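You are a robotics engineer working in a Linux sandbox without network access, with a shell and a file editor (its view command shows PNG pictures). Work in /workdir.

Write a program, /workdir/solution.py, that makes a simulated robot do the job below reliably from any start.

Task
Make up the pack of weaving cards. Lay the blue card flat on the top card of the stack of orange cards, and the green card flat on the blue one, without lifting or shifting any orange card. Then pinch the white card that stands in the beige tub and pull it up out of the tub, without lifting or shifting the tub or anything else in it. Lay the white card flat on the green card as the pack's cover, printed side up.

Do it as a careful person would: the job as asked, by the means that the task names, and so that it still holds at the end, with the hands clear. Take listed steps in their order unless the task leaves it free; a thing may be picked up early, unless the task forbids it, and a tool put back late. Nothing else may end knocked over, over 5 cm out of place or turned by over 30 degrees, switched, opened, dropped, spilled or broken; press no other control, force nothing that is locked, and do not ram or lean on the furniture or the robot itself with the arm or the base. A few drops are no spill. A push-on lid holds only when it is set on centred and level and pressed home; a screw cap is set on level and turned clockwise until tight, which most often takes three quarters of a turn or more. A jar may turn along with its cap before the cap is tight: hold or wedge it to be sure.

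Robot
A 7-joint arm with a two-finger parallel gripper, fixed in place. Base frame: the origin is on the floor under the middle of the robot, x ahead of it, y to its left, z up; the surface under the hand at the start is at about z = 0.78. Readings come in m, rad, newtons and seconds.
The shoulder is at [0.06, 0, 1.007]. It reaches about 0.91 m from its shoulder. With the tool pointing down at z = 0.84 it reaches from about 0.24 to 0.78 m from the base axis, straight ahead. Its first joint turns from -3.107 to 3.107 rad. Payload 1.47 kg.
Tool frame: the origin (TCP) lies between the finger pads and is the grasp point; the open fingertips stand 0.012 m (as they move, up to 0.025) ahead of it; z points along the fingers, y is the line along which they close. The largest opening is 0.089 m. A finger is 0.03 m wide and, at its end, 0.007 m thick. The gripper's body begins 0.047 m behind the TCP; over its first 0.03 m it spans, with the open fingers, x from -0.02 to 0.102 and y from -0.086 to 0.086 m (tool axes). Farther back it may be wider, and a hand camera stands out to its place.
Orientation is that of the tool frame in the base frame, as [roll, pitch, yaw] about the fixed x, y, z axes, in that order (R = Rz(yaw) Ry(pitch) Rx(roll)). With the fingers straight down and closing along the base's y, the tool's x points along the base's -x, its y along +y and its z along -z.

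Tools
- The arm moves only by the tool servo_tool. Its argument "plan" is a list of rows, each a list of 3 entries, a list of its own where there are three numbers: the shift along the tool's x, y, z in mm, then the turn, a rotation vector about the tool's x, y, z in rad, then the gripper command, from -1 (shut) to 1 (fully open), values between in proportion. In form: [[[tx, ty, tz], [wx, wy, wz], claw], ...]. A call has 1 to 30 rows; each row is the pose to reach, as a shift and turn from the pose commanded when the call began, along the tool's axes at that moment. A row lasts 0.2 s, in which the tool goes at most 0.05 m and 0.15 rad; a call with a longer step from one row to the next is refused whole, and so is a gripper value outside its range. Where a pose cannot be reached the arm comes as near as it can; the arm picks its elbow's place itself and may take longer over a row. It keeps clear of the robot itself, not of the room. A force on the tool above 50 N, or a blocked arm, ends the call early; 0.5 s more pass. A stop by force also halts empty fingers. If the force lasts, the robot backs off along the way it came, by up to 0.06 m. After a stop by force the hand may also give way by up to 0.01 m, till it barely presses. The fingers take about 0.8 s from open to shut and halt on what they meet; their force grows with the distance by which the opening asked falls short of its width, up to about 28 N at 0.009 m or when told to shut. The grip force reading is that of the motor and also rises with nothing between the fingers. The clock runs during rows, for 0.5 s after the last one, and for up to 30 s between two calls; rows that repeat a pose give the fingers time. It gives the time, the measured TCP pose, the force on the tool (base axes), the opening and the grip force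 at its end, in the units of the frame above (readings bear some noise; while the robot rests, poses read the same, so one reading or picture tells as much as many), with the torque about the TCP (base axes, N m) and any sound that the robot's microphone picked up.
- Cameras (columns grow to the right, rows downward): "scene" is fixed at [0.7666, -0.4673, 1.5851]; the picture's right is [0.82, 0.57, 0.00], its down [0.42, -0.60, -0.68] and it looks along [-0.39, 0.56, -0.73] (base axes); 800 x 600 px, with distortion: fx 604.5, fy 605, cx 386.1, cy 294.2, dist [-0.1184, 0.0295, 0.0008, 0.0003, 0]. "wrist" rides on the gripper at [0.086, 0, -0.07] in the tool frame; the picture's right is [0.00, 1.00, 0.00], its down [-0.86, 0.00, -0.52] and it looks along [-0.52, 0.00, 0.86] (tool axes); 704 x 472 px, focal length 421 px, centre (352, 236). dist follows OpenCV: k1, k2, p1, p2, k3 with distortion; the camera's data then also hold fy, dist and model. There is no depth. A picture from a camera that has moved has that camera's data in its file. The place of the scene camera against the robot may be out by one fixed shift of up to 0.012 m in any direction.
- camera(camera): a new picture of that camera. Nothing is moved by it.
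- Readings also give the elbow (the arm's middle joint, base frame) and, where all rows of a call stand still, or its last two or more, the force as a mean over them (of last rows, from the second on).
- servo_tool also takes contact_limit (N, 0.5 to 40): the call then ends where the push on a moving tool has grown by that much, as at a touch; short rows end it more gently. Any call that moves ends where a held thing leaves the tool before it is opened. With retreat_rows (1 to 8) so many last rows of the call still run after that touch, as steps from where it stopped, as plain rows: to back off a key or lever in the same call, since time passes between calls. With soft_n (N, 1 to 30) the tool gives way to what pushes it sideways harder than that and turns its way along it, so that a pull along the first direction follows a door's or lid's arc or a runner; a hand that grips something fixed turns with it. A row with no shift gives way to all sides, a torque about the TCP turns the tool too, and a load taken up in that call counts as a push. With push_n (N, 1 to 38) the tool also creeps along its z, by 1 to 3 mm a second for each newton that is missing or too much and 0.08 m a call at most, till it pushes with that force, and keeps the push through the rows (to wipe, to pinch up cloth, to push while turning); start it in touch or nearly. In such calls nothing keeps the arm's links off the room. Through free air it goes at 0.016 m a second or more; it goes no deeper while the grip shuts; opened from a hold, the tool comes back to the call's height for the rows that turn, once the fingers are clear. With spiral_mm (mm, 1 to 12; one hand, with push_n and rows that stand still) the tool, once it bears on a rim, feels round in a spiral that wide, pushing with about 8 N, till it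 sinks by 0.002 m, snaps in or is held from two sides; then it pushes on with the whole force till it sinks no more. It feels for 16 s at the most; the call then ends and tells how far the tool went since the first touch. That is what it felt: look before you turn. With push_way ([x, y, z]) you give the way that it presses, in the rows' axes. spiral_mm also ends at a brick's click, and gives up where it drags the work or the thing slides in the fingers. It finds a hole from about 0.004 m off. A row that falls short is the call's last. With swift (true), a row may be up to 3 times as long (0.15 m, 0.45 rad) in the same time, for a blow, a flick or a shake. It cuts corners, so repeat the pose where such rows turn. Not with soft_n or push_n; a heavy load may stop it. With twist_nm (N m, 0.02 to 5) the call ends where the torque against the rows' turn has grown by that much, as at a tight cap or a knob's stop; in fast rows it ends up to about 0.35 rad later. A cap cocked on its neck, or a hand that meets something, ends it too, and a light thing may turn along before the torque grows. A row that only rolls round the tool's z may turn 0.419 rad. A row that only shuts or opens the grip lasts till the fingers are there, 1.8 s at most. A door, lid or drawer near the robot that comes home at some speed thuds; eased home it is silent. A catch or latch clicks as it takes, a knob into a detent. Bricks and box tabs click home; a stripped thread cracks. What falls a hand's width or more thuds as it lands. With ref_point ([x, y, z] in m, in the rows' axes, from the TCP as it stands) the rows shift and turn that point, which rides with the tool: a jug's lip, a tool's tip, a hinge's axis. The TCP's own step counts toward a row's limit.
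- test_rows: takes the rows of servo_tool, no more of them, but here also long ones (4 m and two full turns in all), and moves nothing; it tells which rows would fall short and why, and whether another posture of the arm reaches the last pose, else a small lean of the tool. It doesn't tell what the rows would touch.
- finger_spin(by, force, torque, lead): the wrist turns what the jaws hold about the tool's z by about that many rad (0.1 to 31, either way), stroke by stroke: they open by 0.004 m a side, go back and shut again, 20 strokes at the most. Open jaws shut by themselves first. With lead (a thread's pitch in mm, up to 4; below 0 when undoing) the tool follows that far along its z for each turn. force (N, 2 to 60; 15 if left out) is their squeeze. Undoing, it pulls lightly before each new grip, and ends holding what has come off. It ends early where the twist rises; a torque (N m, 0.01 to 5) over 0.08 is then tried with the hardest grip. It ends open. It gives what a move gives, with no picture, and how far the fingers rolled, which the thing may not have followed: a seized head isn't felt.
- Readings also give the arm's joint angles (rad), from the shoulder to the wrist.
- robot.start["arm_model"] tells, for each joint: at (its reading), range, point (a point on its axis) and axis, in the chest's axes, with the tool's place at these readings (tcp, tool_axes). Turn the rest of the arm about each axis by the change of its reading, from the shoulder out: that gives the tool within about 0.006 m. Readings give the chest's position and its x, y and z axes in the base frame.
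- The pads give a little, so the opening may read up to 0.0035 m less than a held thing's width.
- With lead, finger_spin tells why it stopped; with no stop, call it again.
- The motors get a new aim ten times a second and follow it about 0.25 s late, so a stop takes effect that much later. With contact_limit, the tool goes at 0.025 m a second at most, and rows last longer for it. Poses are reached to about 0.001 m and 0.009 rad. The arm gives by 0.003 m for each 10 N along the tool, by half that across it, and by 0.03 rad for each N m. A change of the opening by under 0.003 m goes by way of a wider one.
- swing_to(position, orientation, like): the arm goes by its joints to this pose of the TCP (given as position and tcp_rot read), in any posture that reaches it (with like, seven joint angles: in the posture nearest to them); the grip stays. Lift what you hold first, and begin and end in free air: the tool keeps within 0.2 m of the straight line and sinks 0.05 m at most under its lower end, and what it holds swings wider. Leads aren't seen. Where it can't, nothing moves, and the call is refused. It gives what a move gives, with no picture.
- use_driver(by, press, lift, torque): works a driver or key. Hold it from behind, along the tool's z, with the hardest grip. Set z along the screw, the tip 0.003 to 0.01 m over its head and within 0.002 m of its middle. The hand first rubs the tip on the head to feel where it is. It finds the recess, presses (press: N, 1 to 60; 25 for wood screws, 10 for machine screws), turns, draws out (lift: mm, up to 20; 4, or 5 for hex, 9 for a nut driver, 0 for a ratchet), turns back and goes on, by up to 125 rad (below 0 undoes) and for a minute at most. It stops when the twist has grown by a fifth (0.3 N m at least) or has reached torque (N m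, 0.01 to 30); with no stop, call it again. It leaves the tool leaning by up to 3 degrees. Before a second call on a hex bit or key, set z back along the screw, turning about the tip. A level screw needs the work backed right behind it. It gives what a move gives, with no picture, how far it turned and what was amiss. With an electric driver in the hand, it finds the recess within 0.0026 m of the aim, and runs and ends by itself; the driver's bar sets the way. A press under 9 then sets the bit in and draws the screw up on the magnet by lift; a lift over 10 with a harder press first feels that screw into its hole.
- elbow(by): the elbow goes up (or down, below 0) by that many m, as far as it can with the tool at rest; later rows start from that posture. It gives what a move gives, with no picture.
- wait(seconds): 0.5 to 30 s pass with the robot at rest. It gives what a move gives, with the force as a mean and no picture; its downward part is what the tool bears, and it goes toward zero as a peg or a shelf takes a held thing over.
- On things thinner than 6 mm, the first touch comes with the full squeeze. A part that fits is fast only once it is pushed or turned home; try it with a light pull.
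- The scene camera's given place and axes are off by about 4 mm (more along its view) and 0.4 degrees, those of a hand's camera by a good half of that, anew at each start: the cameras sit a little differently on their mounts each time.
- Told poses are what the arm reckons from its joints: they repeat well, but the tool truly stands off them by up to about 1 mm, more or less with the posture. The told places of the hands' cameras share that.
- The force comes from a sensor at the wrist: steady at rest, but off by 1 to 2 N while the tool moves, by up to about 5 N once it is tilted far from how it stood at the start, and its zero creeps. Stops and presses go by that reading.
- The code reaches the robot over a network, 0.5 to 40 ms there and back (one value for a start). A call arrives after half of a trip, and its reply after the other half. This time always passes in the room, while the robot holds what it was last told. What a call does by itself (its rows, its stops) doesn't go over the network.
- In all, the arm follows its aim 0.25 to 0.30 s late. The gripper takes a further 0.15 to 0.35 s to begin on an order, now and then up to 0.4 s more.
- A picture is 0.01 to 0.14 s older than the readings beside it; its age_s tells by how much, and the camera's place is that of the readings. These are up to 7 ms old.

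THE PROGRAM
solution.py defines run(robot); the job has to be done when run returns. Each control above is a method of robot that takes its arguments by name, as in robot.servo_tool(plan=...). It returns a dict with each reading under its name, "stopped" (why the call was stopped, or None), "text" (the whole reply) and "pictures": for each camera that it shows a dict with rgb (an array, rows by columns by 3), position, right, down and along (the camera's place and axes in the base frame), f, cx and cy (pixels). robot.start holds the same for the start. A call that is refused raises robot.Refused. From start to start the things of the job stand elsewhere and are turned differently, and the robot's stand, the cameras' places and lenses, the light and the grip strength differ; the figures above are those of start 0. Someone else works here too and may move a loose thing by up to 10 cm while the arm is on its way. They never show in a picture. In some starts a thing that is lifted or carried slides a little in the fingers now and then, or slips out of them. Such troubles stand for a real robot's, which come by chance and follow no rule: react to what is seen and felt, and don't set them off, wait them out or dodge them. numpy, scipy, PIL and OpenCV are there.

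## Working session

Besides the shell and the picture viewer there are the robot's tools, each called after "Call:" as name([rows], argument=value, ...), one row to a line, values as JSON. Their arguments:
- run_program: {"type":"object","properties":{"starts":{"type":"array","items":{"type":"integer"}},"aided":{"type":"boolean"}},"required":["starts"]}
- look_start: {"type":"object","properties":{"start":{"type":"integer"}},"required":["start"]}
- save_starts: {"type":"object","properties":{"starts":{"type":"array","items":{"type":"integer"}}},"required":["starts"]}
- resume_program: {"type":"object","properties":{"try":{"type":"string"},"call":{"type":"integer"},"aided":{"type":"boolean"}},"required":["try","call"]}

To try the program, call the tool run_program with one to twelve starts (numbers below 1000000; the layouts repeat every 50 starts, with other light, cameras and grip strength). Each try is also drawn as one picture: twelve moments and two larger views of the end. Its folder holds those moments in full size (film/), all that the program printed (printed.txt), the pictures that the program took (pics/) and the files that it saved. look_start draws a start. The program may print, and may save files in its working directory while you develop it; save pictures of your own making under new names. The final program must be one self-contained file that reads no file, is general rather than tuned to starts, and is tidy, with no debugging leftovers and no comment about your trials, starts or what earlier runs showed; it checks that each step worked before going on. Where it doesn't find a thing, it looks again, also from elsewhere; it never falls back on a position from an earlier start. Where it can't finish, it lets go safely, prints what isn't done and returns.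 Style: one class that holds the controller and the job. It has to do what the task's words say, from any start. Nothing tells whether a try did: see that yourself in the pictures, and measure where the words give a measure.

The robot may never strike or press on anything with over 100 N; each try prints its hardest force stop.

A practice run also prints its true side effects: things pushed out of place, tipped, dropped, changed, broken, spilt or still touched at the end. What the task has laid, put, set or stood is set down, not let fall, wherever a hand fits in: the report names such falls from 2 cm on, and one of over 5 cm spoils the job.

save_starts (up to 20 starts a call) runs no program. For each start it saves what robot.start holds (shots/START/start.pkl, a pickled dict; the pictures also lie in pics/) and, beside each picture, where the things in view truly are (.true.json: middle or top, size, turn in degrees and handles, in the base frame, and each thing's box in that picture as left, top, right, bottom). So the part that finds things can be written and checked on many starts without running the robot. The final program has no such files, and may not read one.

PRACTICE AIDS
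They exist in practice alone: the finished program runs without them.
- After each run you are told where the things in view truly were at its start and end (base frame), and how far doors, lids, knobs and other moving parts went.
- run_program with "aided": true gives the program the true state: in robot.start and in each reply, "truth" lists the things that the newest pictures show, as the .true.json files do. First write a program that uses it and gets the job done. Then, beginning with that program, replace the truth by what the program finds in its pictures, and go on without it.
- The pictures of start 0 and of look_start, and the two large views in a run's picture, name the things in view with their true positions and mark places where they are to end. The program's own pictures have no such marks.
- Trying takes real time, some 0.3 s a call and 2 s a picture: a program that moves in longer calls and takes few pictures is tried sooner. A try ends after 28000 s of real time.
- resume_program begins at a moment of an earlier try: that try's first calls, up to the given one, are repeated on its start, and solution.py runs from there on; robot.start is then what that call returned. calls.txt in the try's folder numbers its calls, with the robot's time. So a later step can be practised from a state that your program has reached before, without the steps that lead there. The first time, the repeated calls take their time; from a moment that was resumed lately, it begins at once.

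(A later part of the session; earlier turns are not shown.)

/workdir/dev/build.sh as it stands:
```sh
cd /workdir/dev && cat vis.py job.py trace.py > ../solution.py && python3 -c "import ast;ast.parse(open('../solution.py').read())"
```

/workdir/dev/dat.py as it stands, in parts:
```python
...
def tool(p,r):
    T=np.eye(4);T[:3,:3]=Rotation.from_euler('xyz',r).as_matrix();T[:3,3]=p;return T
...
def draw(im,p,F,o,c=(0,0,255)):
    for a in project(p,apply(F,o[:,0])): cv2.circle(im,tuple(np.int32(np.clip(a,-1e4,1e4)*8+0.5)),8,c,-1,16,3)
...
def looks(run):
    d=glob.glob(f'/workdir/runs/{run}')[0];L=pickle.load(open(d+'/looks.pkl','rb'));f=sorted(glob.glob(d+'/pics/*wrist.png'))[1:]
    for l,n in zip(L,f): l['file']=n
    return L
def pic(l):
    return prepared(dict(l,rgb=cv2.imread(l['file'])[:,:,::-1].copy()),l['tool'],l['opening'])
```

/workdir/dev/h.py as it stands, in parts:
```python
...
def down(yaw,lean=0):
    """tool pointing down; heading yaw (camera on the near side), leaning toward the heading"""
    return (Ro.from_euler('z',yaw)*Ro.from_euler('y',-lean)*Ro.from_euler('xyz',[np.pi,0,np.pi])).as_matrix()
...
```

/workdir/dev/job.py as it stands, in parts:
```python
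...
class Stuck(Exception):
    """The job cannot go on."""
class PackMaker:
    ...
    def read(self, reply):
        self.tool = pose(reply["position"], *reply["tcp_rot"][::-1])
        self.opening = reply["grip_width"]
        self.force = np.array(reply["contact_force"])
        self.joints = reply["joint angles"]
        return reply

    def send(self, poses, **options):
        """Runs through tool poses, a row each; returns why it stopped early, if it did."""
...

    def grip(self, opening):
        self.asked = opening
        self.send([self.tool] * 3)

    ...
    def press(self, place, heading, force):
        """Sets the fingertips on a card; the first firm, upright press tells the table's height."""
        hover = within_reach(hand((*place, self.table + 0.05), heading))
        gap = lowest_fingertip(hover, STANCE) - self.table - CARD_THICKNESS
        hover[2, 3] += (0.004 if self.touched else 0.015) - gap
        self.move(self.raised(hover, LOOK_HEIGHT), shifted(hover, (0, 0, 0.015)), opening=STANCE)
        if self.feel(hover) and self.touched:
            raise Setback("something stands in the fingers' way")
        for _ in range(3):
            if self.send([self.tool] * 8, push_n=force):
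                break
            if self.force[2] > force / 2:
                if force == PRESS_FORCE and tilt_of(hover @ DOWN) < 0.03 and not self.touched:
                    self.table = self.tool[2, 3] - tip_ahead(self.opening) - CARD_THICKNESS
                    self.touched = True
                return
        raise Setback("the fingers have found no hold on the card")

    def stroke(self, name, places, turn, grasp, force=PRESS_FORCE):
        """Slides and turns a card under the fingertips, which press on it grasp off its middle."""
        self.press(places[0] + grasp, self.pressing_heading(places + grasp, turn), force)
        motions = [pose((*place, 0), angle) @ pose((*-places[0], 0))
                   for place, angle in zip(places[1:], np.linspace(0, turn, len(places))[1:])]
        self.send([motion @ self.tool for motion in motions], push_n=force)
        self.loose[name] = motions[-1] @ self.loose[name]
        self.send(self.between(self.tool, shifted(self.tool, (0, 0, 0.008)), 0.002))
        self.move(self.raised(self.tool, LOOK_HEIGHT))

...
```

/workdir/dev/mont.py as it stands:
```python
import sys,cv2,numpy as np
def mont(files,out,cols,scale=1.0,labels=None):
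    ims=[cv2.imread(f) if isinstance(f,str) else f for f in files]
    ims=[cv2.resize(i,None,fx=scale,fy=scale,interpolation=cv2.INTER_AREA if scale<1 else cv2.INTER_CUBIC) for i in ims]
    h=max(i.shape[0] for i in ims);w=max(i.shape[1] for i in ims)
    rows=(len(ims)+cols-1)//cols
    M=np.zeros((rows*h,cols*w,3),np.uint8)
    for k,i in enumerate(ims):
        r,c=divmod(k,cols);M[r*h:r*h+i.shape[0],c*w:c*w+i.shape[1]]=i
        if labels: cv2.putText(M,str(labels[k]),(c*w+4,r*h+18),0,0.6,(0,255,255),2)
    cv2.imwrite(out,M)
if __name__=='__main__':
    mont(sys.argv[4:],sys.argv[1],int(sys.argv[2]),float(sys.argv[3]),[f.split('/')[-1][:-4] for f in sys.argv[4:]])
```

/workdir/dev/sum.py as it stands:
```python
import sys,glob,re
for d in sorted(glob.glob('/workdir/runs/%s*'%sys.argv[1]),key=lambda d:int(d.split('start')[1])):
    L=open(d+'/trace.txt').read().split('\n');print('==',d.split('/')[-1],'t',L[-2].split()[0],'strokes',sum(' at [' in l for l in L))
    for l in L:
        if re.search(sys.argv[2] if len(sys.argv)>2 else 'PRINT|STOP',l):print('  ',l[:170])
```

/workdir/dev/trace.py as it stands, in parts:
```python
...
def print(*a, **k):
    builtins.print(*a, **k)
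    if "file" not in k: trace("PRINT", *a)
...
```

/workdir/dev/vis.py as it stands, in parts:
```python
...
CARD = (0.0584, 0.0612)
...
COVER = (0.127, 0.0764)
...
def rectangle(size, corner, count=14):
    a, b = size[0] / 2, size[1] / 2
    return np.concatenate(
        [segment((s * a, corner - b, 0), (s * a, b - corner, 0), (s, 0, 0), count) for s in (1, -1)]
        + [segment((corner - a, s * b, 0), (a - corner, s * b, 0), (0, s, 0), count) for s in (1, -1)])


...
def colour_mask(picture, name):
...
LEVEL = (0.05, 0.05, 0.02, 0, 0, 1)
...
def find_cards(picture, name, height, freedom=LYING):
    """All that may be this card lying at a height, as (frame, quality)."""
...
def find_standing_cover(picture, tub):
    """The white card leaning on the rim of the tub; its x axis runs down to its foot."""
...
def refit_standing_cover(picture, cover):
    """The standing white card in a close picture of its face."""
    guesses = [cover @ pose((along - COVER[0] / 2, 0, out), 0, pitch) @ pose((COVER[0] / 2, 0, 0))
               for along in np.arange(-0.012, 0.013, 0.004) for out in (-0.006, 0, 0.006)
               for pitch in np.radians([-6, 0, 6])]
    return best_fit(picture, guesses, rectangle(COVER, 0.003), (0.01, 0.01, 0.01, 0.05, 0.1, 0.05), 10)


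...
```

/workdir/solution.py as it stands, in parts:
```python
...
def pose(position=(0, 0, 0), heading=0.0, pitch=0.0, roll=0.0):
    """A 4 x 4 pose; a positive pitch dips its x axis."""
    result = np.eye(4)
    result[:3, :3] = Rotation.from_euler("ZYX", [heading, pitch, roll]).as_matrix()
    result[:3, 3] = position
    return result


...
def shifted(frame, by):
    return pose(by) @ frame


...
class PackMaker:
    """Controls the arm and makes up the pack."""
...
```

```bash
cd /workdir/dev; python3 sum.py 034 'PRINT|STOP|REFUSED| at |laid' | cut -c1-130; sed -n 22,32p ../runs/033_start55/calls.txt | tr '\n' ';'; ls ../runs/033_start55/pics/*wrist.png | head -12 | xargs -n1 basename | tr '\n' ' '; sed -n 20,34p ../runs/033_start55/joints.txt | cut -c1-100
```

```text
== 034_start55 t 191 strokes 8
   24 blue at [0.433 0.568 0.781] inset 163.8 skew 9.2 berth [0.31 0.52] table 0.7800 overlap 0.00 room 83
   38 blue at [0.33  0.526 0.781] inset 60.9 skew 0.6 berth [0.31 0.52] table 0.7800 overlap 0.00 room 63
   49 blue at [0.28  0.519 0.781] inset 10.0 skew 0.8 berth [0.31 0.52] table 0.7800 overlap 0.00 room 71
   58 blue at [0.279 0.519 0.781] inset 8.3 skew 0.3 berth [0.31 0.52] table 0.7800 overlap 0.00 room 70
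   84 laid [-1.009  0.198  0.793] -0.10033262714966872
   89 green at [0.482 0.219 0.781] inset 212.3 skew -38.5 berth [0.31 0.32] table 0.7800 overlap 0.00 room 62
   105 green at [0.391 0.266 0.781] inset 121.2 skew 0.0 berth [0.31 0.32] table 0.7800 overlap 0.00 room 160
   119 green at [0.3   0.314 0.781] inset 29.2 skew 0.7 berth [0.31 0.32] table 0.7800 overlap 0.00 room 251
   128 green at [0.279 0.314 0.781] inset 8.7 skew 0.5 berth [0.31 0.32] table 0.7800 overlap 0.00 room 271
   154 laid [-1.316  0.059  1.041] -0.04638072992890498
   187 laid [ 0.086 -0.672  0.801] 0.08985427542236774
   191 PRINT The pack is made up: blue, green and the white cover.
22 30.1 s servo_tool;23 31.4 s servo_tool;24 33.6 s servo_tool;25 40.2 s servo_tool;26 41.8 s servo_tool;27 43.1 s servo_tool;28 43.1 s camera;29 45.7 s servo_tool;30 47.0 s servo_tool;31 47.1 s camera;32 49.6 s servo_tool;000_wrist.png 003_wrist.png 007_wrist.png 011_wrist.png 014_wrist.png 018_wrist.png 027_wrist.png 035_wrist.png 039_wrist.png 048_wrist.png 052_wrist.png 061_wrist.png 40.2 [0.3286, 0.5298, 0.8056] [1.002, 0.593, 0.119, 1.707, -0.098, 0.829, 0.55] [0.1663, 0.178, 1.22
41.8 [0.3228, 0.5272, 0.8054] [1.002, 0.586, 0.124, 1.717, -0.093, 0.84, 0.55] [0.1649, 0.1768, 1.22
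43.1 [0.3228, 0.527, 0.8997] [0.99, 0.457, 0.143, 1.634, -0.072, 1.052, 0.538] [0.1501, 0.151, 1.247
45.7 [0.3439, 0.5277, 1.1263] [1.232, 0.271, 0.045, 1.367, -0.541, 1.365, 1.342] [0.101, 0.1219, 1.2
47.0 [0.3428, 0.5271, 1.1277] [1.23, 0.26, 0.045, 1.382, -0.543, 1.353, 1.358] [0.0999, 0.1189, 1.27
49.6 [0.4473, 0.5935, 1.0162] [1.016, 1.011, 0.058, 0.4, -0.15, 1.606, 0.66] [0.2031, 0.2361, 1.1179
50.3 [0.4459, 0.5926, 1.0198] [1.016, 1.004, 0.056, 0.4, -0.148, 1.611, 0.661] [0.202, 0.2361, 1.119
51.1 [0.446, 0.5926, 1.0196] [1.016, 1.004, 0.056, 0.4, -0.148, 1.611, 0.661] [0.202, 0.2361, 1.1199
51.9 [0.446, 0.5926, 1.0197] [1.016, 1.004, 0.056, 0.4, -0.148, 1.611, 0.661] [0.202, 0.2361, 1.1199
53.8 [0.3228, 0.5264, 0.9704] [0.81, 0.426, 0.377, 1.501, -0.162, 1.244, 0.667] [0.16, 0.1332, 1.254
55.4 [0.3225, 0.5262, 0.8989] [0.81, 0.48, 0.363, 1.628, -0.185, 1.068, 0.682] [0.1702, 0.1421, 1.24
58.0 [0.3442, 0.5271, 1.1273] [1.052, 0.278, 0.267, 1.363, -0.606, 1.389, 1.379] [0.1119, 0.119, 1.2
59.3 [0.3432, 0.5266, 1.1268] [1.052, 0.272, 0.269, 1.37, -0.606, 1.386, 1.382] [0.1108, 0.118, 1.27
61.8 [0.4466, 0.5943, 1.0166] [0.974, 1.023, 0.276, 0.384, -0.342, 1.621, 0.696] [0.2038, 0.2371, 1.
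62.7 [0.4461, 0.5933, 1.0202] [0.972, 1.014, 0.272, 0.391, -0.339, 1.621, 0.696] [0.2031, 0.235, 1.1
```

```bash
cd /workdir/dev; cat > exp7.py <<'E'

_init = PackMaker.__init__
def _i(self, robot):
    if "wrist" not in robot.start.get("pictures", {}):
        robot.start["pictures"] = robot.camera(camera="wrist")["pictures"]
    _init(self, robot)
PackMaker.__init__ = _i
E
sh build.sh; cat exp7.py >> ../solution.py
```

```text
(no output)
```

Call:
resume_program(try="033_start55", call=30)

```text
start 55: the program ran to its end; ended at 258 s after 148 calls; force stops 0; side effects: none; picture: runs/035_start55/film.png
truly, at the start (base frame, m): blue card blank middle [0.433, 0.568, 0.78], turned -9.0 degrees; weaving card middle [0.749, 0.271, 0.789], turned -83.0 degrees; green card blank middle [0.482, 0.219, 0.78], turned -142.0 degrees; pasteboard stock card middle [0.345, -0.035, 0.845], turned 1.0 degrees; waste tub middle [0.372, -0.034, 0.828], turned -89.0 degrees
truly, at the end (base frame, m): pasteboard stock card middle [0.748, 0.271, 0.792], turned 7.0 degrees; waste tub middle [0.372, -0.034, 0.828], turned -89.0 degrees; brass bead bangle middle [0.372, -0.034, 0.787], turned -89.0 degrees; bead box lid middle [0.671, 0.123, 0.805], turned to -0.0 degrees (shut 0.0, open 170.0); red bead box middle [0.671, 0.12, 0.792], turned -91.0 degrees; black bead bag middle [0.78, 0.065, 0.786], turned -90.0 degrees; measuring jug middle [0.81, -0.128, 0.852], turned 180.0 degrees; gold bugle bead bag middle [0.78, 0.116, 0.783], turned -90.0 degrees
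truly, parts that move: bead box lid turns from 0 (shut) to 170 (open) degrees: -0 at the start, -0 to -0 on the way, -0 at the end
The pack is made up: blue, green and the white cover.
```

```bash
cd /workdir/dev; python3 sum.py 035 'PRINT|STOP|REFUSED|blue at |laid' | cut -c1-130; awk '$1>66 && $1<90' ../runs/035_start55/joints.txt | sed 's/\[[^]]*\]//3' | cut -c1-130; ls ../runs/035_start55/film
```

```text
== 035_start55 t 254 strokes 9
   71 blue at [0.493 0.623 0.781] inset 223.9 skew 13.8 berth [0.31 0.52] table 0.7800 overlap 0.00 room 122
   86 blue at [0.399 0.579 0.781] inset 130.3 skew 1.8 berth [0.31 0.52] table 0.7800 overlap 0.00 room 45
   101 blue at [0.309 0.524 0.781] inset 38.6 skew 1.3 berth [0.31 0.52] table 0.7800 overlap 0.00 room 65
   111 blue at [0.283 0.523 0.781] inset 12.5 skew 1.0 berth [0.31 0.52] table 0.7800 overlap 0.00 room 67
   119 blue at [0.279 0.522 0.781] inset 8.1 skew 0.0 berth [0.31 0.52] table 0.7800 overlap 0.00 room 67
   147 laid [-1.198  0.137  0.821] 0.02542532991553348
   217 laid [-0.829 -0.31   0.618] 0.18016367917512863
   250 laid [-0.559  0.449  1.058] -0.04680740348887397
   254 PRINT The pack is made up: blue, green and the white cover.
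66.6 [0.6919, 0.2646, 1.049] [0.524, 0.351, -0.105, 1.555, -0.194, 0.735, 0.428]  [0.4, 0.3, -0.7] 0.0888 0.1
68.7 [0.4939, 0.6239, 1.0507] [0.97, 0.656, -0.012, 1.08, 0.014, 0.881, 0.494]  [0.1, -0.3, 0.0] 0.0888 0.0
71.4 [0.4906, 0.6256, 0.8995] [0.972, 0.89, -0.007, 1.019, 0.003, 0.911, 0.504]  [0.3, -0.3, 0.0] 0.0204 0.1
72.7 [0.4936, 0.6224, 0.8406] [0.963, 0.99, 0.0, 0.993, -0.002, 0.883, 0.48]  [-0.1, -0.1, 0.1] 0.0204 0.0
74.1 [0.4923, 0.6223, 0.8241] [0.96, 1.0, 0.005, 1.025, 0.002, 0.838, 0.478]  [0.2, -0.3, 0.0] 0.0204 0.1
76.2 [0.4961, 0.6288, 0.8102] [0.962, 1.061, 0.005, 0.956, 0.0, 0.841, 0.48]  [-1.6, -2.4, 7.2] 0.0204 0.2
82.8 [0.4015, 0.5733, 0.807] [0.913, 0.674, 0.126, 1.677, -0.016, 0.496, 0.25]  [4.4, 2.2, 12.0] 0.0192 0.4
84.4 [0.3967, 0.5715, 0.8075] [0.916, 0.667, 0.127, 1.681, -0.016, 0.513, 0.253]  [1.7, 0.7, 4.9] 0.0187 0.0
86.1 [0.3961, 0.5699, 0.8951] [0.904, 0.531, 0.143, 1.623, -0.007, 0.719, 0.257]  [-0.1, -0.3, 0.0] 0.0199 0.0
87.9 [0.4073, 0.5787, 0.8359] [0.969, 0.859, 0.103, 1.159, -0.087, 1.126, 0.291]  [0.0, 0.0, -0.2] 0.0199 0.1
89.3 [0.4076, 0.5789, 0.8202] [0.969, 0.878, 0.101, 1.171, -0.089, 1.094, 0.291]  [-0.1, -0.1, 0.3] 0.0199 0.0
00_0s.png
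01_17s.png
02_39s.png
03_55s.png
04_74s.png
05_98s.png
06_110s.png
07_130s.png
08_155s.png
09_190s.png
10_224s.png
11_258s.png
```

```bash
cd /workdir/dev; python3 - <<'E'
s=open('job.py').read()
s=s.replace('''    def grip(self, opening):''','''    def bear_down(self, poses, force):
        """Runs through poses while pressing straight down."""
        return self.send(poses, push_n=force, push_way=(-self.tool[2, :3]).tolist())

    def grip(self, opening):''')
s=s.replace('self.send([self.tool] * 8, push_n=force)','self.bear_down([self.tool] * 8, force)')
s=s.replace('self.send([motion @ self.tool for motion in motions], push_n=force)','self.bear_down([motion @ self.tool for motion in motions], force)')
s=s.replace('shifted(self.tool, (0, 0, 0.008)), 0.002))','shifted(self.tool, (0, 0, 0.012)), 0.003))')
open('job.py','w').write(s)
E
cat > exp8.py <<'E'

_route = PackMaker.route_to_edge
def _rt(self, name):
    pack = self.pack; self.pack = pose((0.3, -3.0, 0.79))
    try: return _route(self, name)
    finally: self.pack = pack
PackMaker.route_to_edge = _rt
_carry = PackMaker.carry
def _c(self, name):
    if name == "white": raise Stuck("test")
    _carry(self, name)
PackMaker.carry = _c
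def run(robot):
    m = PackMaker(robot); m.to_lay = ["green", "white"]; m.run()
E
sh build.sh; cat exp8.py >> ../solution.py
```

```text
(no output)
```

Call:
run_program(starts=[8])

```text
start 8: the program ran to its end; ended at 177 s after 117 calls; force stops 0; side effects: none; picture: runs/036_start8/film.png
truly, at the start (base frame, m): blue card blank middle [0.402, 0.369, 0.78], turned -162.0 degrees; weaving card middle [0.749, 0.221, 0.789], turned -83.0 degrees; green card blank middle [0.306, -0.036, 0.78], turned 120.0 degrees; pasteboard stock card middle [0.471, 0.11, 0.845], turned 142.0 degrees; waste tub middle [0.45, 0.126, 0.828], turned 52.0 degrees; brass bead bangle middle [0.45, 0.126, 0.787], turned 52.0 degrees; bead box lid middle [0.671, 0.073, 0.805], turned to -0.0 degrees (shut 0.0, open 170.0); red bead box middle [0.671, 0.07, 0.792], turned -91.0 degrees; threading chart middle [0.633, 0.27, 0.78], its own corners [[0.577, 0.36, 0.78], [0.571, 0.184, 0.78], [0.689, 0.18, 0.78], [0.695, 0.356, 0.78]], 100% lying open; weaving card middle [0.749, 0.221, 0.789], turned -83.0 degrees; weaving card middle [0.749, 0.222, 0.788], turned -83.0 degrees; weaving card middle [0.75, 0.221, 0.787], turned -84.0 degrees; weaving card middle [0.75, 0.221, 0.786], turned -83.0 degrees; weaving card middle [0.75, 0.22, 0.785], turned -84.0 degrees; weaving card middle [0.751, 0.22, 0.784], turned -83.0 degrees; weaving card middle [0.752, 0.22, 0.783], turned -80.0 degrees
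truly, at the end (base frame, m): blue card blank middle [0.402, 0.369, 0.78], turned -162.0 degrees; weaving card middle [0.749, 0.221, 0.789], turned -83.0 degrees; green card blank middle [0.748, 0.221, 0.79], turned 97.0 degrees; pasteboard stock card middle [0.461, -0.249, 0.78], turned 0.0 degrees; waste tub middle [0.45, 0.126, 0.828], turned 52.0 degrees; bead dish middle [0.5, -0.47, 0.796], turned -90.0 degrees; blue bead jar middle [0.35, -0.51, 0.81], turned -90.0 degrees; bead scale tare button middle [0.654, -0.375, 0.799], slid to -0.0 (shut 0.0, open 0.002); bead scale middle [0.74, -0.32, 0.789], turned -90.0 degrees; resin pendant mould middle [0.64, -0.51, 0.785], turned -82.0 degrees; brass bead bangle middle [0.45, 0.126, 0.787], turned 52.0 degrees; measuring jug middle [0.81, -0.178, 0.852], turned 180.0 degrees; bead box lid middle [0.671, 0.073, 0.805], turned to -0.0 degrees (shut 0.0, open 170.0)
truly, parts that move: bead box lid turns from 0 (shut) to 170 (open) degrees: -0 at the start, -0 to -0 on the way, -0 at the end; bead scale tare button slides from 0 (shut) to 2 (open) mm: -0 at the start, -0 to -0 on the way, -0 at the end
The green card: it has moved.
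Stopped: test.
Not done: the pack lacks the white card.
```

```bash
cd /workdir/dev; python3 sum.py 036 'PRINT|STOP|REFUSED| at |laid|hold|pinch' | cut -c1-140; sh build.sh
```

```text
== 036_start8 t 177 strokes 8
   26 green at [ 0.307 -0.036  0.781] inset 34.2 skew -30.5 berth [ 0.31 -0.31] table 0.7800 overlap 0.00 room 255
   40 green at [ 0.33  -0.134  0.781] inset 57.8 skew -0.7 berth [ 0.31 -0.31] table 0.7798 overlap 0.00 room 227
   54 green at [ 0.338 -0.237  0.781] inset 65.8 skew -2.0 berth [ 0.31 -0.31] table 0.7798 overlap 0.00 room 124
   68 green at [ 0.291 -0.299  0.781] inset 20.3 skew -1.5 berth [ 0.31 -0.31] table 0.7798 overlap 0.00 room 62
   76 green at [ 0.28  -0.3    0.781] inset 9.3 skew -0.5 berth [ 0.31 -0.31] table 0.7798 overlap 0.00 room 61
   83 before pinch [0. 0. 0.] q 0.00
   83 PRINT The green card: it has moved.
   89 green at [ 0.313 -0.341  0.781] inset 41.6 skew 0.3 berth [ 0.31 -0.31] table 0.7798 overlap 0.00 room 20
   101 green at [ 0.281 -0.317  0.781] inset 10.4 skew -0.2 berth [ 0.31 -0.31] table 0.7798 overlap 0.00 room 44
   109 green at [ 0.28  -0.318  0.781] inset 8.9 skew -0.4 berth [ 0.31 -0.31] table 0.7798 overlap 0.00 room 43
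   115 before pinch [-0.794  0.357  0.   ] q 1.00
   120 pinch 0.0581 of 0.0584 [-0.6 -0.2 -0.2]
   127 hold [ 0.156  0.746 -0.086] [-0.152 -2.001 -0.101] q 1.00 w 0.0581
   131 hold [ 0.014 -0.024  0.088] [0.08  0.007 0.028] q 1.00 w 0.0581
   132 hold [ 0.017 -0.035 -0.036] [ 0.311 -0.096 -0.037] q 1.00 w 0.0581
   140 laid [-0.792  0.345  1.16 ] 0.16506312679495955
   157 pinch 0.0759 of 0.0764 [-0.1  0.2 -0.2]
   160 hold [ 0.066 -0.425  0.073] [ 0.373 -0.884 -0.156] q 0.90 w 0.0759
   165 hold [0.024 0.038 0.06 ] [-0.158  0.176  0.007] q 0.96 w 0.0759
   165 PRINT Stopped: test.
   172 STOP in row 10: the force on the tool changed by as much as [0.4057, -0.2497, 0.8027] [-0.2, -0.8, 0.3] [0.059, 0.11, -0.789, 2.597, 
   177 PRINT Not done: the pack lacks the white card.
```

Call:
run_program(starts=[1,2,5,9,14,63,64,65])

```text
start 1: the program ran to its end; ended at 478 s after 304 calls; force stops 0; side effects: none; picture: runs/037_start1/film.png
truly, at the start (base frame, m): blue card blank middle [0.392, 0.12, 0.78], turned -155.0 degrees; weaving card middle [0.749, 0.271, 0.789], turned -83.0 degrees; green card blank middle [0.299, 0.2, 0.78], turned -175.0 degrees; pasteboard stock card middle [0.476, 0.259, 0.845], turned -167.0 degrees; waste tub middle [0.45, 0.253, 0.828], turned 103.0 degrees; brass bead bangle middle [0.45, 0.253, 0.787], turned 103.0 degrees; threading chart middle [0.633, 0.32, 0.78], its own corners [[0.577, 0.41, 0.78], [0.571, 0.234, 0.78], [0.689, 0.23, 0.78], [0.695, 0.406, 0.78]], 100% lying open; bead box lid middle [0.671, 0.123, 0.805], turned to -0.0 degrees (shut 0.0, open 170.0); red bead box middle [0.671, 0.12, 0.792], turned -91.0 degrees; lace bobbin bag middle [0.679, 0.467, 0.789], turned -90.0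 degrees; weaving card middle [0.749, 0.271, 0.789], turned -83.0 degrees; weaving card middle [0.749, 0.272, 0.788], turned -83.0 degrees; weaving card middle [0.75, 0.271, 0.787], turned -84.0 degrees
truly, at the end (base frame, m): pasteboard stock card middle [0.749, 0.271, 0.792], turned 7.0 degrees; waste tub middle [0.45, 0.253, 0.828], turned 103.0 degrees; brass bead bangle middle [0.45, 0.253, 0.787], turned 103.0 degrees; threading chart middle [0.633, 0.32, 0.78], its own corners [[0.577, 0.41, 0.78], [0.571, 0.234, 0.78], [0.689, 0.23, 0.78], [0.695, 0.406, 0.78]], 100% lying open; bead box lid middle [0.671, 0.123, 0.805], turned to -0.0 degrees (shut 0.0, open 170.0); red bead box middle [0.671, 0.12, 0.792], turned -91.0 degrees; weaving card middle [0.753, 0.269, 0.781], turned -77.0 degrees; lace bobbin bag middle [0.679, 0.467, 0.789], turned -90.0 degrees; weaving card middle [0.753, 0.269, 0.78], turned -73.0 degrees; drop spindle middle [0.77, 0.479, 0.796], turned -13.0 degrees; clear seed bead bag middle [0.782, 0.182, 0.783], turned -90.0 degrees; old shell piece bag middle [0.786, 0.373, 0.786], turned -90.0 degrees; gold bugle bead bag middle [0.78, 0.116, 0.783], turned -90.0 degrees; black bead bag middle [0.78, 0.065, 0.786], turned -90.0 degrees
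truly, parts that move: bead box lid turns from 0 (shut) to 170 (open) degrees: -0 at the start, -0 to -0 on the way, -0 at the end; bead scale tare button slides from 0 (shut) to 2 (open) mm: -0 at the start, -0 to -0 on the way, -0 at the end
The blue card: the fingers have missed it.
The green card: it is not in the fingers.
The white card: it is not to be seen in the tub.
The white card: it is not to be seen in the tub.
The white card: it is not to be seen in the tub.
The white card: it is not to be seen in the tub.
The pack is made up: blue, green and the white cover.

start 2: the program ran to its end; ended at 307 s after 200 calls; force stops 0; side effects: none; picture: runs/037_start2/film.png
truly, at the start (base frame, m): blue card blank middle [0.495, 0.203, 0.78], turned -42.0 degrees; weaving card middle [0.799, 0.221, 0.789], turned -83.0 degrees; green card blank middle [0.566, 0.032, 0.78], turned 104.0 degrees; pasteboard stock card middle [0.504, -0.138, 0.845], turned 139.0 degrees; waste tub middle [0.484, -0.12, 0.828], turned 49.0 degrees
truly, at the end (base frame, m): pasteboard stock card middle [0.798, 0.222, 0.792], turned 7.0 degrees; waste tub middle [0.485, -0.12, 0.828], turned 49.0 degrees; brass bead bangle middle [0.485, -0.12, 0.787], turned 49.0 degrees; bead box lid middle [0.721, 0.073, 0.805], turned to -0.0 degrees (shut 0.0, open 170.0); red bead box middle [0.721, 0.07, 0.792], turned -91.0 degrees; blue bead jar lid middle [0.4, -0.51, 0.837], turned -90.0 degrees; bead scale middle [0.79, -0.32, 0.789], turned -90.0 degrees; black bead bag middle [0.83, 0.015, 0.786], turned -90.0 degrees; measuring jug middle [0.86, -0.178, 0.852], turned 180.0 degrees; gold bugle bead bag middle [0.83, 0.066, 0.783], turned -90.0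 degrees
truly, parts that move: bead box lid turns from 0 (shut) to 170 (open) degrees: -0 at the start, -0 to -0 on the way, -0 at the end; bead scale tare button slides from 0 (shut) to 2 (open) mm: -0 at the start, -0 to -0 on the way, -0 at the end
The green card: the card has left the fingers.
The pack is made up: blue, green and the white cover.

start 5: the program ran to its end; ended at 259 s after 179 calls; force stops 0; side effects: none; picture: runs/037_start5/film.png
truly, at the start (base frame, m): blue card blank middle [0.433, 0.568, 0.78], turned -9.0 degrees; weaving card middle [0.749, 0.271, 0.789], turned -83.0 degrees; green card blank middle [0.482, 0.219, 0.78], turned -142.0 degrees; pasteboard stock card middle [0.345, -0.035, 0.845], turned 1.0 degrees; waste tub middle [0.372, -0.034, 0.828], turned -89.0 degrees
truly, at the end (base frame, m): pasteboard stock card middle [0.749, 0.271, 0.792], turned 7.0 degrees; waste tub middle [0.372, -0.034, 0.828], turned -89.0 degrees; brass bead bangle middle [0.372, -0.034, 0.787], turned -89.0 degrees; bead box lid middle [0.671, 0.123, 0.805], turned to -0.0 degrees (shut 0.0, open 170.0); red bead box middle [0.671, 0.12, 0.792], turned -91.0 degrees; bead scale tare button middle [0.654, -0.325, 0.799], slid to -0.0 (shut 0.0, open 0.002); black bead bag middle [0.78, 0.065, 0.786], turned -90.0 degrees; measuring jug middle [0.81, -0.128, 0.852], turned 180.0 degrees; bead scale middle [0.74, -0.27, 0.789], turned -90.0 degrees; gold bugle bead bag middle [0.78, 0.116, 0.783], turned -90.0 degrees
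truly, parts that move: bead scale tare button slides from 0 (shut) to 2 (open) mm: -0 at the start, -0 to -0 on the way, -0 at the end; bead box lid turns from 0 (shut) to 170 (open) degrees: -0 at the start, -0 to -0 on the way, -0 at the end
The blue card: the card has left the fingers.
The pack is made up: blue, green and the white cover.

start 9: the program ran to its end; ended at 187 s after 133 calls; force stops 0; side effects: none; picture: runs/037_start9/film.png
truly, at the start (base frame, m): blue card blank middle [0.459, 0.485, 0.78], turned -82.0 degrees; weaving card middle [0.749, 0.321, 0.789], turned -83.0 degrees; green card blank middle [0.318, 0.385, 0.78], turned -101.0 degrees; pasteboard stock card middle [0.508, -0.064, 0.845], turned -60.0 degrees; waste tub middle [0.521, -0.087, 0.828], turned -150.0 degrees; threading chart middle [0.633, 0.37, 0.78], its own corners [[0.577, 0.46, 0.78], [0.571, 0.284, 0.78], [0.689, 0.28, 0.78], [0.695, 0.456, 0.78]], 100% lying open
truly, at the end (base frame, m): pasteboard stock card middle [0.749, 0.321, 0.792], turned 7.0 degrees; waste tub middle [0.521, -0.087, 0.828], turned -150.0 degrees; brass bead bangle middle [0.521, -0.087, 0.787], turned -150.0 degrees; bead scale tare button middle [0.654, -0.275, 0.799], slid to -0.0 (shut 0.0, open 0.002); bead dish middle [0.5, -0.37, 0.796], turned -90.0 degrees; bead scale middle [0.74, -0.22, 0.789], turned -90.0 degrees; measuring jug middle [0.81, -0.078, 0.852], turned 180.0 degrees; bead box lid middle [0.671, 0.173, 0.805], turned to -0.0 degrees (shut 0.0, open 170.0); red bead box middle [0.671, 0.17, 0.792], turned -91.0 degrees; blue bead jar lid middle [0.35, -0.41, 0.837], turned -90.0 degrees; blue bead jar middle [0.35, -0.41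, 0.81], turned -90.0 degrees; black bead bag middle [0.78, 0.115, 0.786], turned -90.0 degrees; resin pendant mould middle [0.64, -0.41, 0.785], turned -82.0 degrees; gold bugle bead bag middle [0.78, 0.166, 0.783], turned -90.0 degrees; large pompom ring middle [0.853, 0.099, 0.781], turned -90.0 degrees; small pompom ring middle [0.856, 0.102, 0.783], turned -90.0 degrees
truly, parts that move: bead scale tare button slides from 0 (shut) to 2 (open) mm: -0 at the start, -0 to -0 on the way, -0 at the end; bead box lid turns from 0 (shut) to 170 (open) degrees: -0 at the start, -0 to -0 on the way, -0 at the end
The pack is made up: blue, green and the white cover.

start 14: the program ran to its end; ended at 379 s after 249 calls; force stops 0; side effects: none; picture: runs/037_start14/film.png
truly, at the start (base frame, m): blue card blank middle [0.412, 0.37, 0.78], turned 4.0 degrees; weaving card middle [0.749, 0.221, 0.789], turned -83.0 degrees; green card blank middle [0.404, -0.053, 0.78], turned -25.0 degrees; pasteboard stock card middle [0.63, -0.107, 0.845], turned -120.0 degrees; waste tub middle [0.617, -0.13, 0.828], turned 150.0 degrees; threading chart middle [0.633, 0.27, 0.78], its own corners [[0.577, 0.36, 0.78], [0.571, 0.184, 0.78], [0.689, 0.18, 0.78], [0.695, 0.356, 0.78]], 100% lying open
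truly, at the end (base frame, m): pasteboard stock card middle [0.748, 0.222, 0.792], turned 7.0 degrees; waste tub middle [0.617, -0.13, 0.828], turned 150.0 degrees; brass bead bangle middle [0.617, -0.13, 0.787], turned 150.0 degrees; bead box lid middle [0.671, 0.073, 0.805], turned to -0.0 degrees (shut 0.0, open 170.0); measuring jug middle [0.81, -0.178, 0.852], turned 180.0 degrees; red bead box middle [0.671, 0.07, 0.792], turned -91.0 degrees; black bead bag middle [0.78, 0.015, 0.786], turned -90.0 degrees; bead scale middle [0.74, -0.32, 0.789], turned -90.0 degrees; bead scale tare button middle [0.654, -0.375, 0.799], slid to -0.0 (shut 0.0, open 0.002); gold bugle bead bag middle [0.78, 0.066, 0.783], turned -90.0 degrees; large pompom ring middle [0.853, -0.001, 0.781], turned -90.0 degrees; small pompom ring middle [0.856, 0.002, 0.783], turned -90.0 degrees; clear seed bead bag middle [0.782, 0.132, 0.783], turned -90.0 degrees; bead dish middle [0.5, -0.47, 0.796], turned -90.0 degrees; shell disc bag middle [0.871, 0.094, 0.784], turned -90.0 degrees; brown waxed cord middle [0.896, 0.073, 0.79]
truly, parts that move: bead scale tare button slides from 0 (shut) to 2 (open) mm: -0 at the start, -0 to -0 on the way, -0 at the end; bead box lid turns from 0 (shut) to 170 (open) degrees: -0 at the start, -0 to -0 on the way, -0 at the end
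The white card: it is not in the fingers.
The white card: the card has left the fingers.
The pack is made up: blue, green and the white cover.

start 63: the program ran to its end; ended at 232 s after 154 calls; force stops 0; side effects: none; picture: runs/037_start63/film.png
truly, at the start (base frame, m): blue card blank middle [0.449, 0.342, 0.78], turned -136.0 degrees; weaving card middle [0.699, 0.221, 0.789], turned -83.0 degrees; green card blank middle [0.245, 0.031, 0.78], turned 95.0 degrees; pasteboard stock card middle [0.431, -0.144, 0.845], turned -147.0 degrees; waste tub middle [0.409, -0.159, 0.828], turned 123.0 degrees; threading chart middle [0.583, 0.27, 0.78], its own corners [[0.527, 0.36, 0.78], [0.521, 0.184, 0.78], [0.639, 0.18, 0.78], [0.645, 0.356, 0.78]], 100% lying open; lace bobbin bag middle [0.629, 0.417, 0.789], turned -90.0 degrees; drop spindle middle [0.72, 0.429, 0.796], turned -13.0 degrees; bead box lid middle [0.621, 0.073, 0.805], turned to -0.0 degrees (shut 0.0, open 170.0)
truly, at the end (base frame, m): pasteboard stock card middle [0.699, 0.221, 0.792], turned 7.0 degrees; waste tub middle [0.409, -0.159, 0.828], turned 123.0 degrees; brass bead bangle middle [0.409, -0.159, 0.787], turned 123.0 degrees; bead box lid middle [0.621, 0.073, 0.805], turned to -0.0 degrees (shut 0.0, open 170.0); red bead box middle [0.621, 0.07, 0.792], turned -91.0 degrees; bead scale middle [0.69, -0.32, 0.789], turned -90.0 degrees; measuring jug middle [0.76, -0.178, 0.852], turned 180.0 degrees; black bead bag middle [0.73, 0.015, 0.786], turned -90.0 degrees; gold bugle bead bag middle [0.73, 0.066, 0.783], turned -90.0 degrees; large pompom ring middle [0.803, -0.001, 0.781], turned -90.0 degrees; small pompom ring middle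 [0.806, 0.002, 0.783], turned -90.0 degrees
truly, parts that move: bead box lid turns from 0 (shut) to 170 (open) degrees: -0 at the start, -0 to -0 on the way, -0 at the end; bead scale tare button slides from 0 (shut) to 2 (open) mm: -0 at the start, -0 to -0 on the way, -0 at the end
The pack is made up: blue, green and the white cover.

start 64: the program ran to its end; ended at 233 s after 153 calls; force stops 0; side effects: none; picture: runs/037_start64/film.png
truly, at the start (base frame, m): blue card blank middle [0.412, 0.37, 0.78], turned 4.0 degrees; weaving card middle [0.749, 0.221, 0.789], turned -83.0 degrees; green card blank middle [0.404, -0.053, 0.78], turned -25.0 degrees; pasteboard stock card middle [0.63, -0.107, 0.845], turned -120.0 degrees; waste tub middle [0.617, -0.13, 0.828], turned 150.0 degrees; bead box lid middle [0.671, 0.073, 0.805], turned to -0.0 degrees (shut 0.0, open 170.0); red bead box middle [0.671, 0.07, 0.792], turned -91.0 degrees; threading chart middle [0.633, 0.27, 0.78], its own corners [[0.577, 0.36, 0.78], [0.571, 0.184, 0.78], [0.689, 0.18, 0.78], [0.695, 0.356, 0.78]], 100% lying open; weaving card middle [0.749, 0.221, 0.789], turned -83.0 degrees; weaving card middle [0.749, 0.222, 0.788], turned -83.0 degrees; weaving card middle [0.75, 0.221, 0.787], turned -84.0 degrees; weaving card middle [0.75, 0.221, 0.786], turned -83.0 degrees; weaving card middle [0.75, 0.22, 0.785], turned -84.0 degrees; weaving card middle [0.751, 0.22, 0.784], turned -83.0 degrees; weaving card middle [0.752, 0.22, 0.783], turned -80.0 degrees; weaving card middle [0.752, 0.219, 0.782], turned -81.0 degrees
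truly, at the end (base frame, m): pasteboard stock card middle [0.75, 0.221, 0.792], turned 7.0 degrees; waste tub middle [0.617, -0.13, 0.828], turned 150.0 degrees; brass bead bangle middle [0.617, -0.13, 0.787], turned 150.0 degrees; measuring jug middle [0.81, -0.178, 0.852], turned 180.0 degrees; bead box lid middle [0.671, 0.073, 0.805], turned to -0.0 degrees (shut 0.0, open 170.0); red bead box middle [0.671, 0.07, 0.792], turned -91.0 degrees; black bead bag middle [0.78, 0.015, 0.786], turned -90.0 degrees; bead scale middle [0.74, -0.32, 0.789], turned -90.0 degrees; gold bugle bead bag middle [0.78, 0.066, 0.783], turned -90.0 degrees; large pompom ring middle [0.853, -0.001, 0.781], turned -90.0 degrees; small pompom ring middle [0.856, 0.002, 0.783], turned -90.0 degrees; clear seed bead bag middle [0.782, 0.132, 0.783], turned -90.0 degrees; bead dish middle [0.5, -0.47, 0.796], turned -90.0 degrees; shell disc bag middle [0.871, 0.094, 0.784], turned -90.0 degrees; white round bead bag middle [0.944, -0.003, 0.788], turned -90.0 degrees; brown waxed cord middle [0.896, 0.073, 0.79]
truly, parts that move: bead box lid turns from 0 (shut) to 170 (open) degrees: -0 at the start, -0 to -0 on the way, -0 at the end; bead scale tare button slides from 0 (shut) to 2 (open) mm: -0 at the start, -0 to -0 on the way, -0 at the end
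The blue card: it is not to be seen on the pack.
The pack is made up: blue, green and the white cover.

start 65: the program ran to its end; ended at 235 s after 152 calls; force stops 0; side effects: none; picture: runs/037_start65/film.png
truly, at the start (base frame, m): blue card blank middle [0.312, 0.277, 0.78], turned -28.0 degrees; weaving card middle [0.749, 0.221, 0.789], turned -83.0 degrees; green card blank middle [0.417, 0.036, 0.78], turned 110.0 degrees; pasteboard stock card middle [0.453, 0.194, 0.845], turned 91.0 degrees; waste tub middle [0.452, 0.221, 0.828], turned 1.0 degrees; brass bead bangle middle [0.452, 0.221, 0.787], turned 1.0 degrees; bead box lid middle [0.671, 0.073, 0.805], turned to -0.0 degrees (shut 0.0, open 170.0); red bead box middle [0.671, 0.07, 0.792], turned -91.0 degrees
truly, at the end (base frame, m): pasteboard stock card middle [0.749, 0.22, 0.792], turned 7.0 degrees; waste tub middle [0.452, 0.221, 0.828], turned 1.0 degrees; brass bead bangle middle [0.452, 0.221, 0.787], turned 1.0 degrees; threading chart middle [0.633, 0.27, 0.78], its own corners [[0.577, 0.36, 0.78], [0.571, 0.184, 0.78], [0.689, 0.18, 0.78], [0.695, 0.356, 0.78]], 100% lying open; bead box lid middle [0.671, 0.073, 0.805], turned to -0.0 degrees (shut 0.0, open 170.0); red bead box middle [0.671, 0.07, 0.792], turned -91.0 degrees; lace bobbin bag middle [0.679, 0.417, 0.789], turned -90.0 degrees; drop spindle middle [0.77, 0.429, 0.796], turned -13.0 degrees; clear seed bead bag middle [0.782, 0.132, 0.783], turned -90.0 degrees; old shell piece bag middle [0.786, 0.323, 0.786], turned -90.0 degrees; gold bugle bead bag middle [0.78, 0.066, 0.783], turned -90.0 degrees; black bead bag middle [0.78, 0.015, 0.786], turned -90.0 degrees
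truly, parts that move: bead box lid turns from 0 (shut) to 170 (open) degrees: -0 at the start, -0 to -0 on the way, -0 at the end; bead scale tare button slides from 0 (shut) to 2 (open) mm: -0 at the start, -0 to -0 on the way, -0 at the end
The pack is made up: blue, green and the white cover.
```

```bash
cd /workdir/dev; grep -E "cover|tub \[0.[0-9]+[],]|PRINT The white" ../runs/037_start1/trace.txt | cut -c1-130; grep -E "on pack|PRINT" ../runs/037_start64/trace.txt | cut -c1-150; grep -E "on pack (blue|green)" ../runs/03[237]*/trace.txt | sed 's/.*), //' | tr -d ')]' | sort | tr '\n' ' '; python3 - <<'E'
from dat import *
L=looks('037_start1');ims=[]
for l in L:
    if 375<l['t']<500: print(l['file'][-13:],round(l['t']),end='; ')
E
```

```text
365 tub [0.79, 0.06]
365 cover [0.475 0.259 0.846] [-166.833   57.82 ] q 0.77 True
374 cover close [0.481 0.26  0.857] q 0.76 59.65539597923946 True
376 cover close [0.481 0.26  0.857] q 0.74 59.70866007534844 True
376 PRINT The white card: it is not to be seen in the tub.
384 tub [0.81, 0.07]
384 cover [0.475 0.259 0.846] [-166.776   57.99 ] q 0.84 True
393 cover close [0.48  0.26  0.855] q 0.72 59.59011369025172 True
393 PRINT The white card: it is not to be seen in the tub.
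401 tub [0.8, 0.08]
401 cover [0.475 0.259 0.846] [-167.136   57.793] q 0.86 True
410 cover close [0.481 0.26  0.855] q 0.72 59.57695314705334 True
410 PRINT The white card: it is not to be seen in the tub.
418 tub [0.81, 0.09]
418 cover [0.483 0.265 0.828] [-166.635   62.21 ] q 0.82 False
426 cover close [0.49  0.267 0.839] q 0.63 60.09015783065651 False
426 PRINT The white card: it is not to be seen in the tub.
434 tub [0.82, 0.07]
434 cover [0.475 0.259 0.846] [-167.164   57.835] q 0.77 True
443 cover close [0.48  0.26  0.855] q 0.78 59.55195598887643 True
445 cover close [0.479 0.259 0.853] q 0.79 60.038651582284494 True
474 PRINT The pack is made up: blue, green and the white cover.
20 on pack orange [(array([ 0.023, -1.579,  2.046]), 0.85)]
76 on pack blue []
76 PRINT The blue card: it is not to be seen on the pack.
80 on pack blue [(array([-0.805, -0.261, -0.459]), 0.79)]
179 on pack green [(array([-1.174, -0.513,  0.567]), 1.0)]
224 on pack white [(array([ 0.495, -0.054,  0.156]), 1.0)]
228 PRINT The pack is made up: blue, green and the white cover.
../runs/037_start64/trace.txt:76 on pack blue [ 0.75 0.77 0.77 0.77 0.79 0.82 0.86 0.88 0.88 0.88 0.91 0.91 0.95 0.96 0.96 0.96 0.96 0.98 0.98 0.98 0.98 0.98 0.98 0.98 1.0 1.0 1.0 1.0 1.0 1.0 1.0 1.0 1.0 1.0 1.0 1.0 1.0 1.0 1.0 1.0 1.0 1.0 1.0 1.0 1.0 1.0 275_wrist.png 376; 281_wrist.png 384; 286_wrist.png 393; 291_wrist.png 401; 297_wrist.png 410; 302_wrist.png 418; 307_wrist.png 426; 313_wrist.png 434; 318_wrist.png 443; 321_wrist.png 445; 327_wrist.png 454; 331_wrist.png 460; 333_wrist.png 464; 335_wrist.png 465; 341_wrist.png 471; 346_wrist.png 478; 
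```

```bash
cd /workdir/dev; cat > t_n.py <<'E'
from dat import *
L=looks('037_start1');ims=[]
get=lambda L,n:[l for l in L if l['file'].endswith('%03d_wrist.png'%n)][0]
true=pose((0.476,0.259,0.845),np.radians(-167),np.radians(60))
for n in (281,286,321):
    l=get(L,n);p=pic(l);im=cv2.imread(l['file'])
    c,q=(find_standing_cover(p,l['tub']) if n==281 else refit_standing_cover(p,true))
    print(n,c[:3,3]*1000,q)
    draw(im,p,c,rectangle(COVER,0.003));draw(im,p,true,rectangle(COVER,0.003,6),(0,255,0));ims.append(im)
L=looks('037_start64');l=[l for l in L if 75<l['t']<77][0];p=pic(l);im=cv2.imread(l['file'])
r=find_cards(p,'blue',l['pack'][2,3],LEVEL);print([((c-l['pack'])[:3,3]*1000,q) for c,q in r])
for c,q in r: draw(im,p,c,rectangle(CARD,0.007))
m=colour_mask(p,'blue');cv2.drawContours(im,cv2.findContours(m,0,1)[0],-1,(0,255,255),1);ims.append(im)
cv2.imwrite('a.png',np.vstack([np.hstack(ims[:2]),np.hstack(ims[2:])]))
E
python3 t_n.py
```

```text
281 [475.17 259.28 846.05] 0.8392857142857143
286 [480.59 260.35 855.75] 0.7619047619047619
321 [479.   259.26 852.75] 0.7894736842105263
[(array([-0.02, -2.4 , -6.13]), np.float64(0.7857142857142857))]
```

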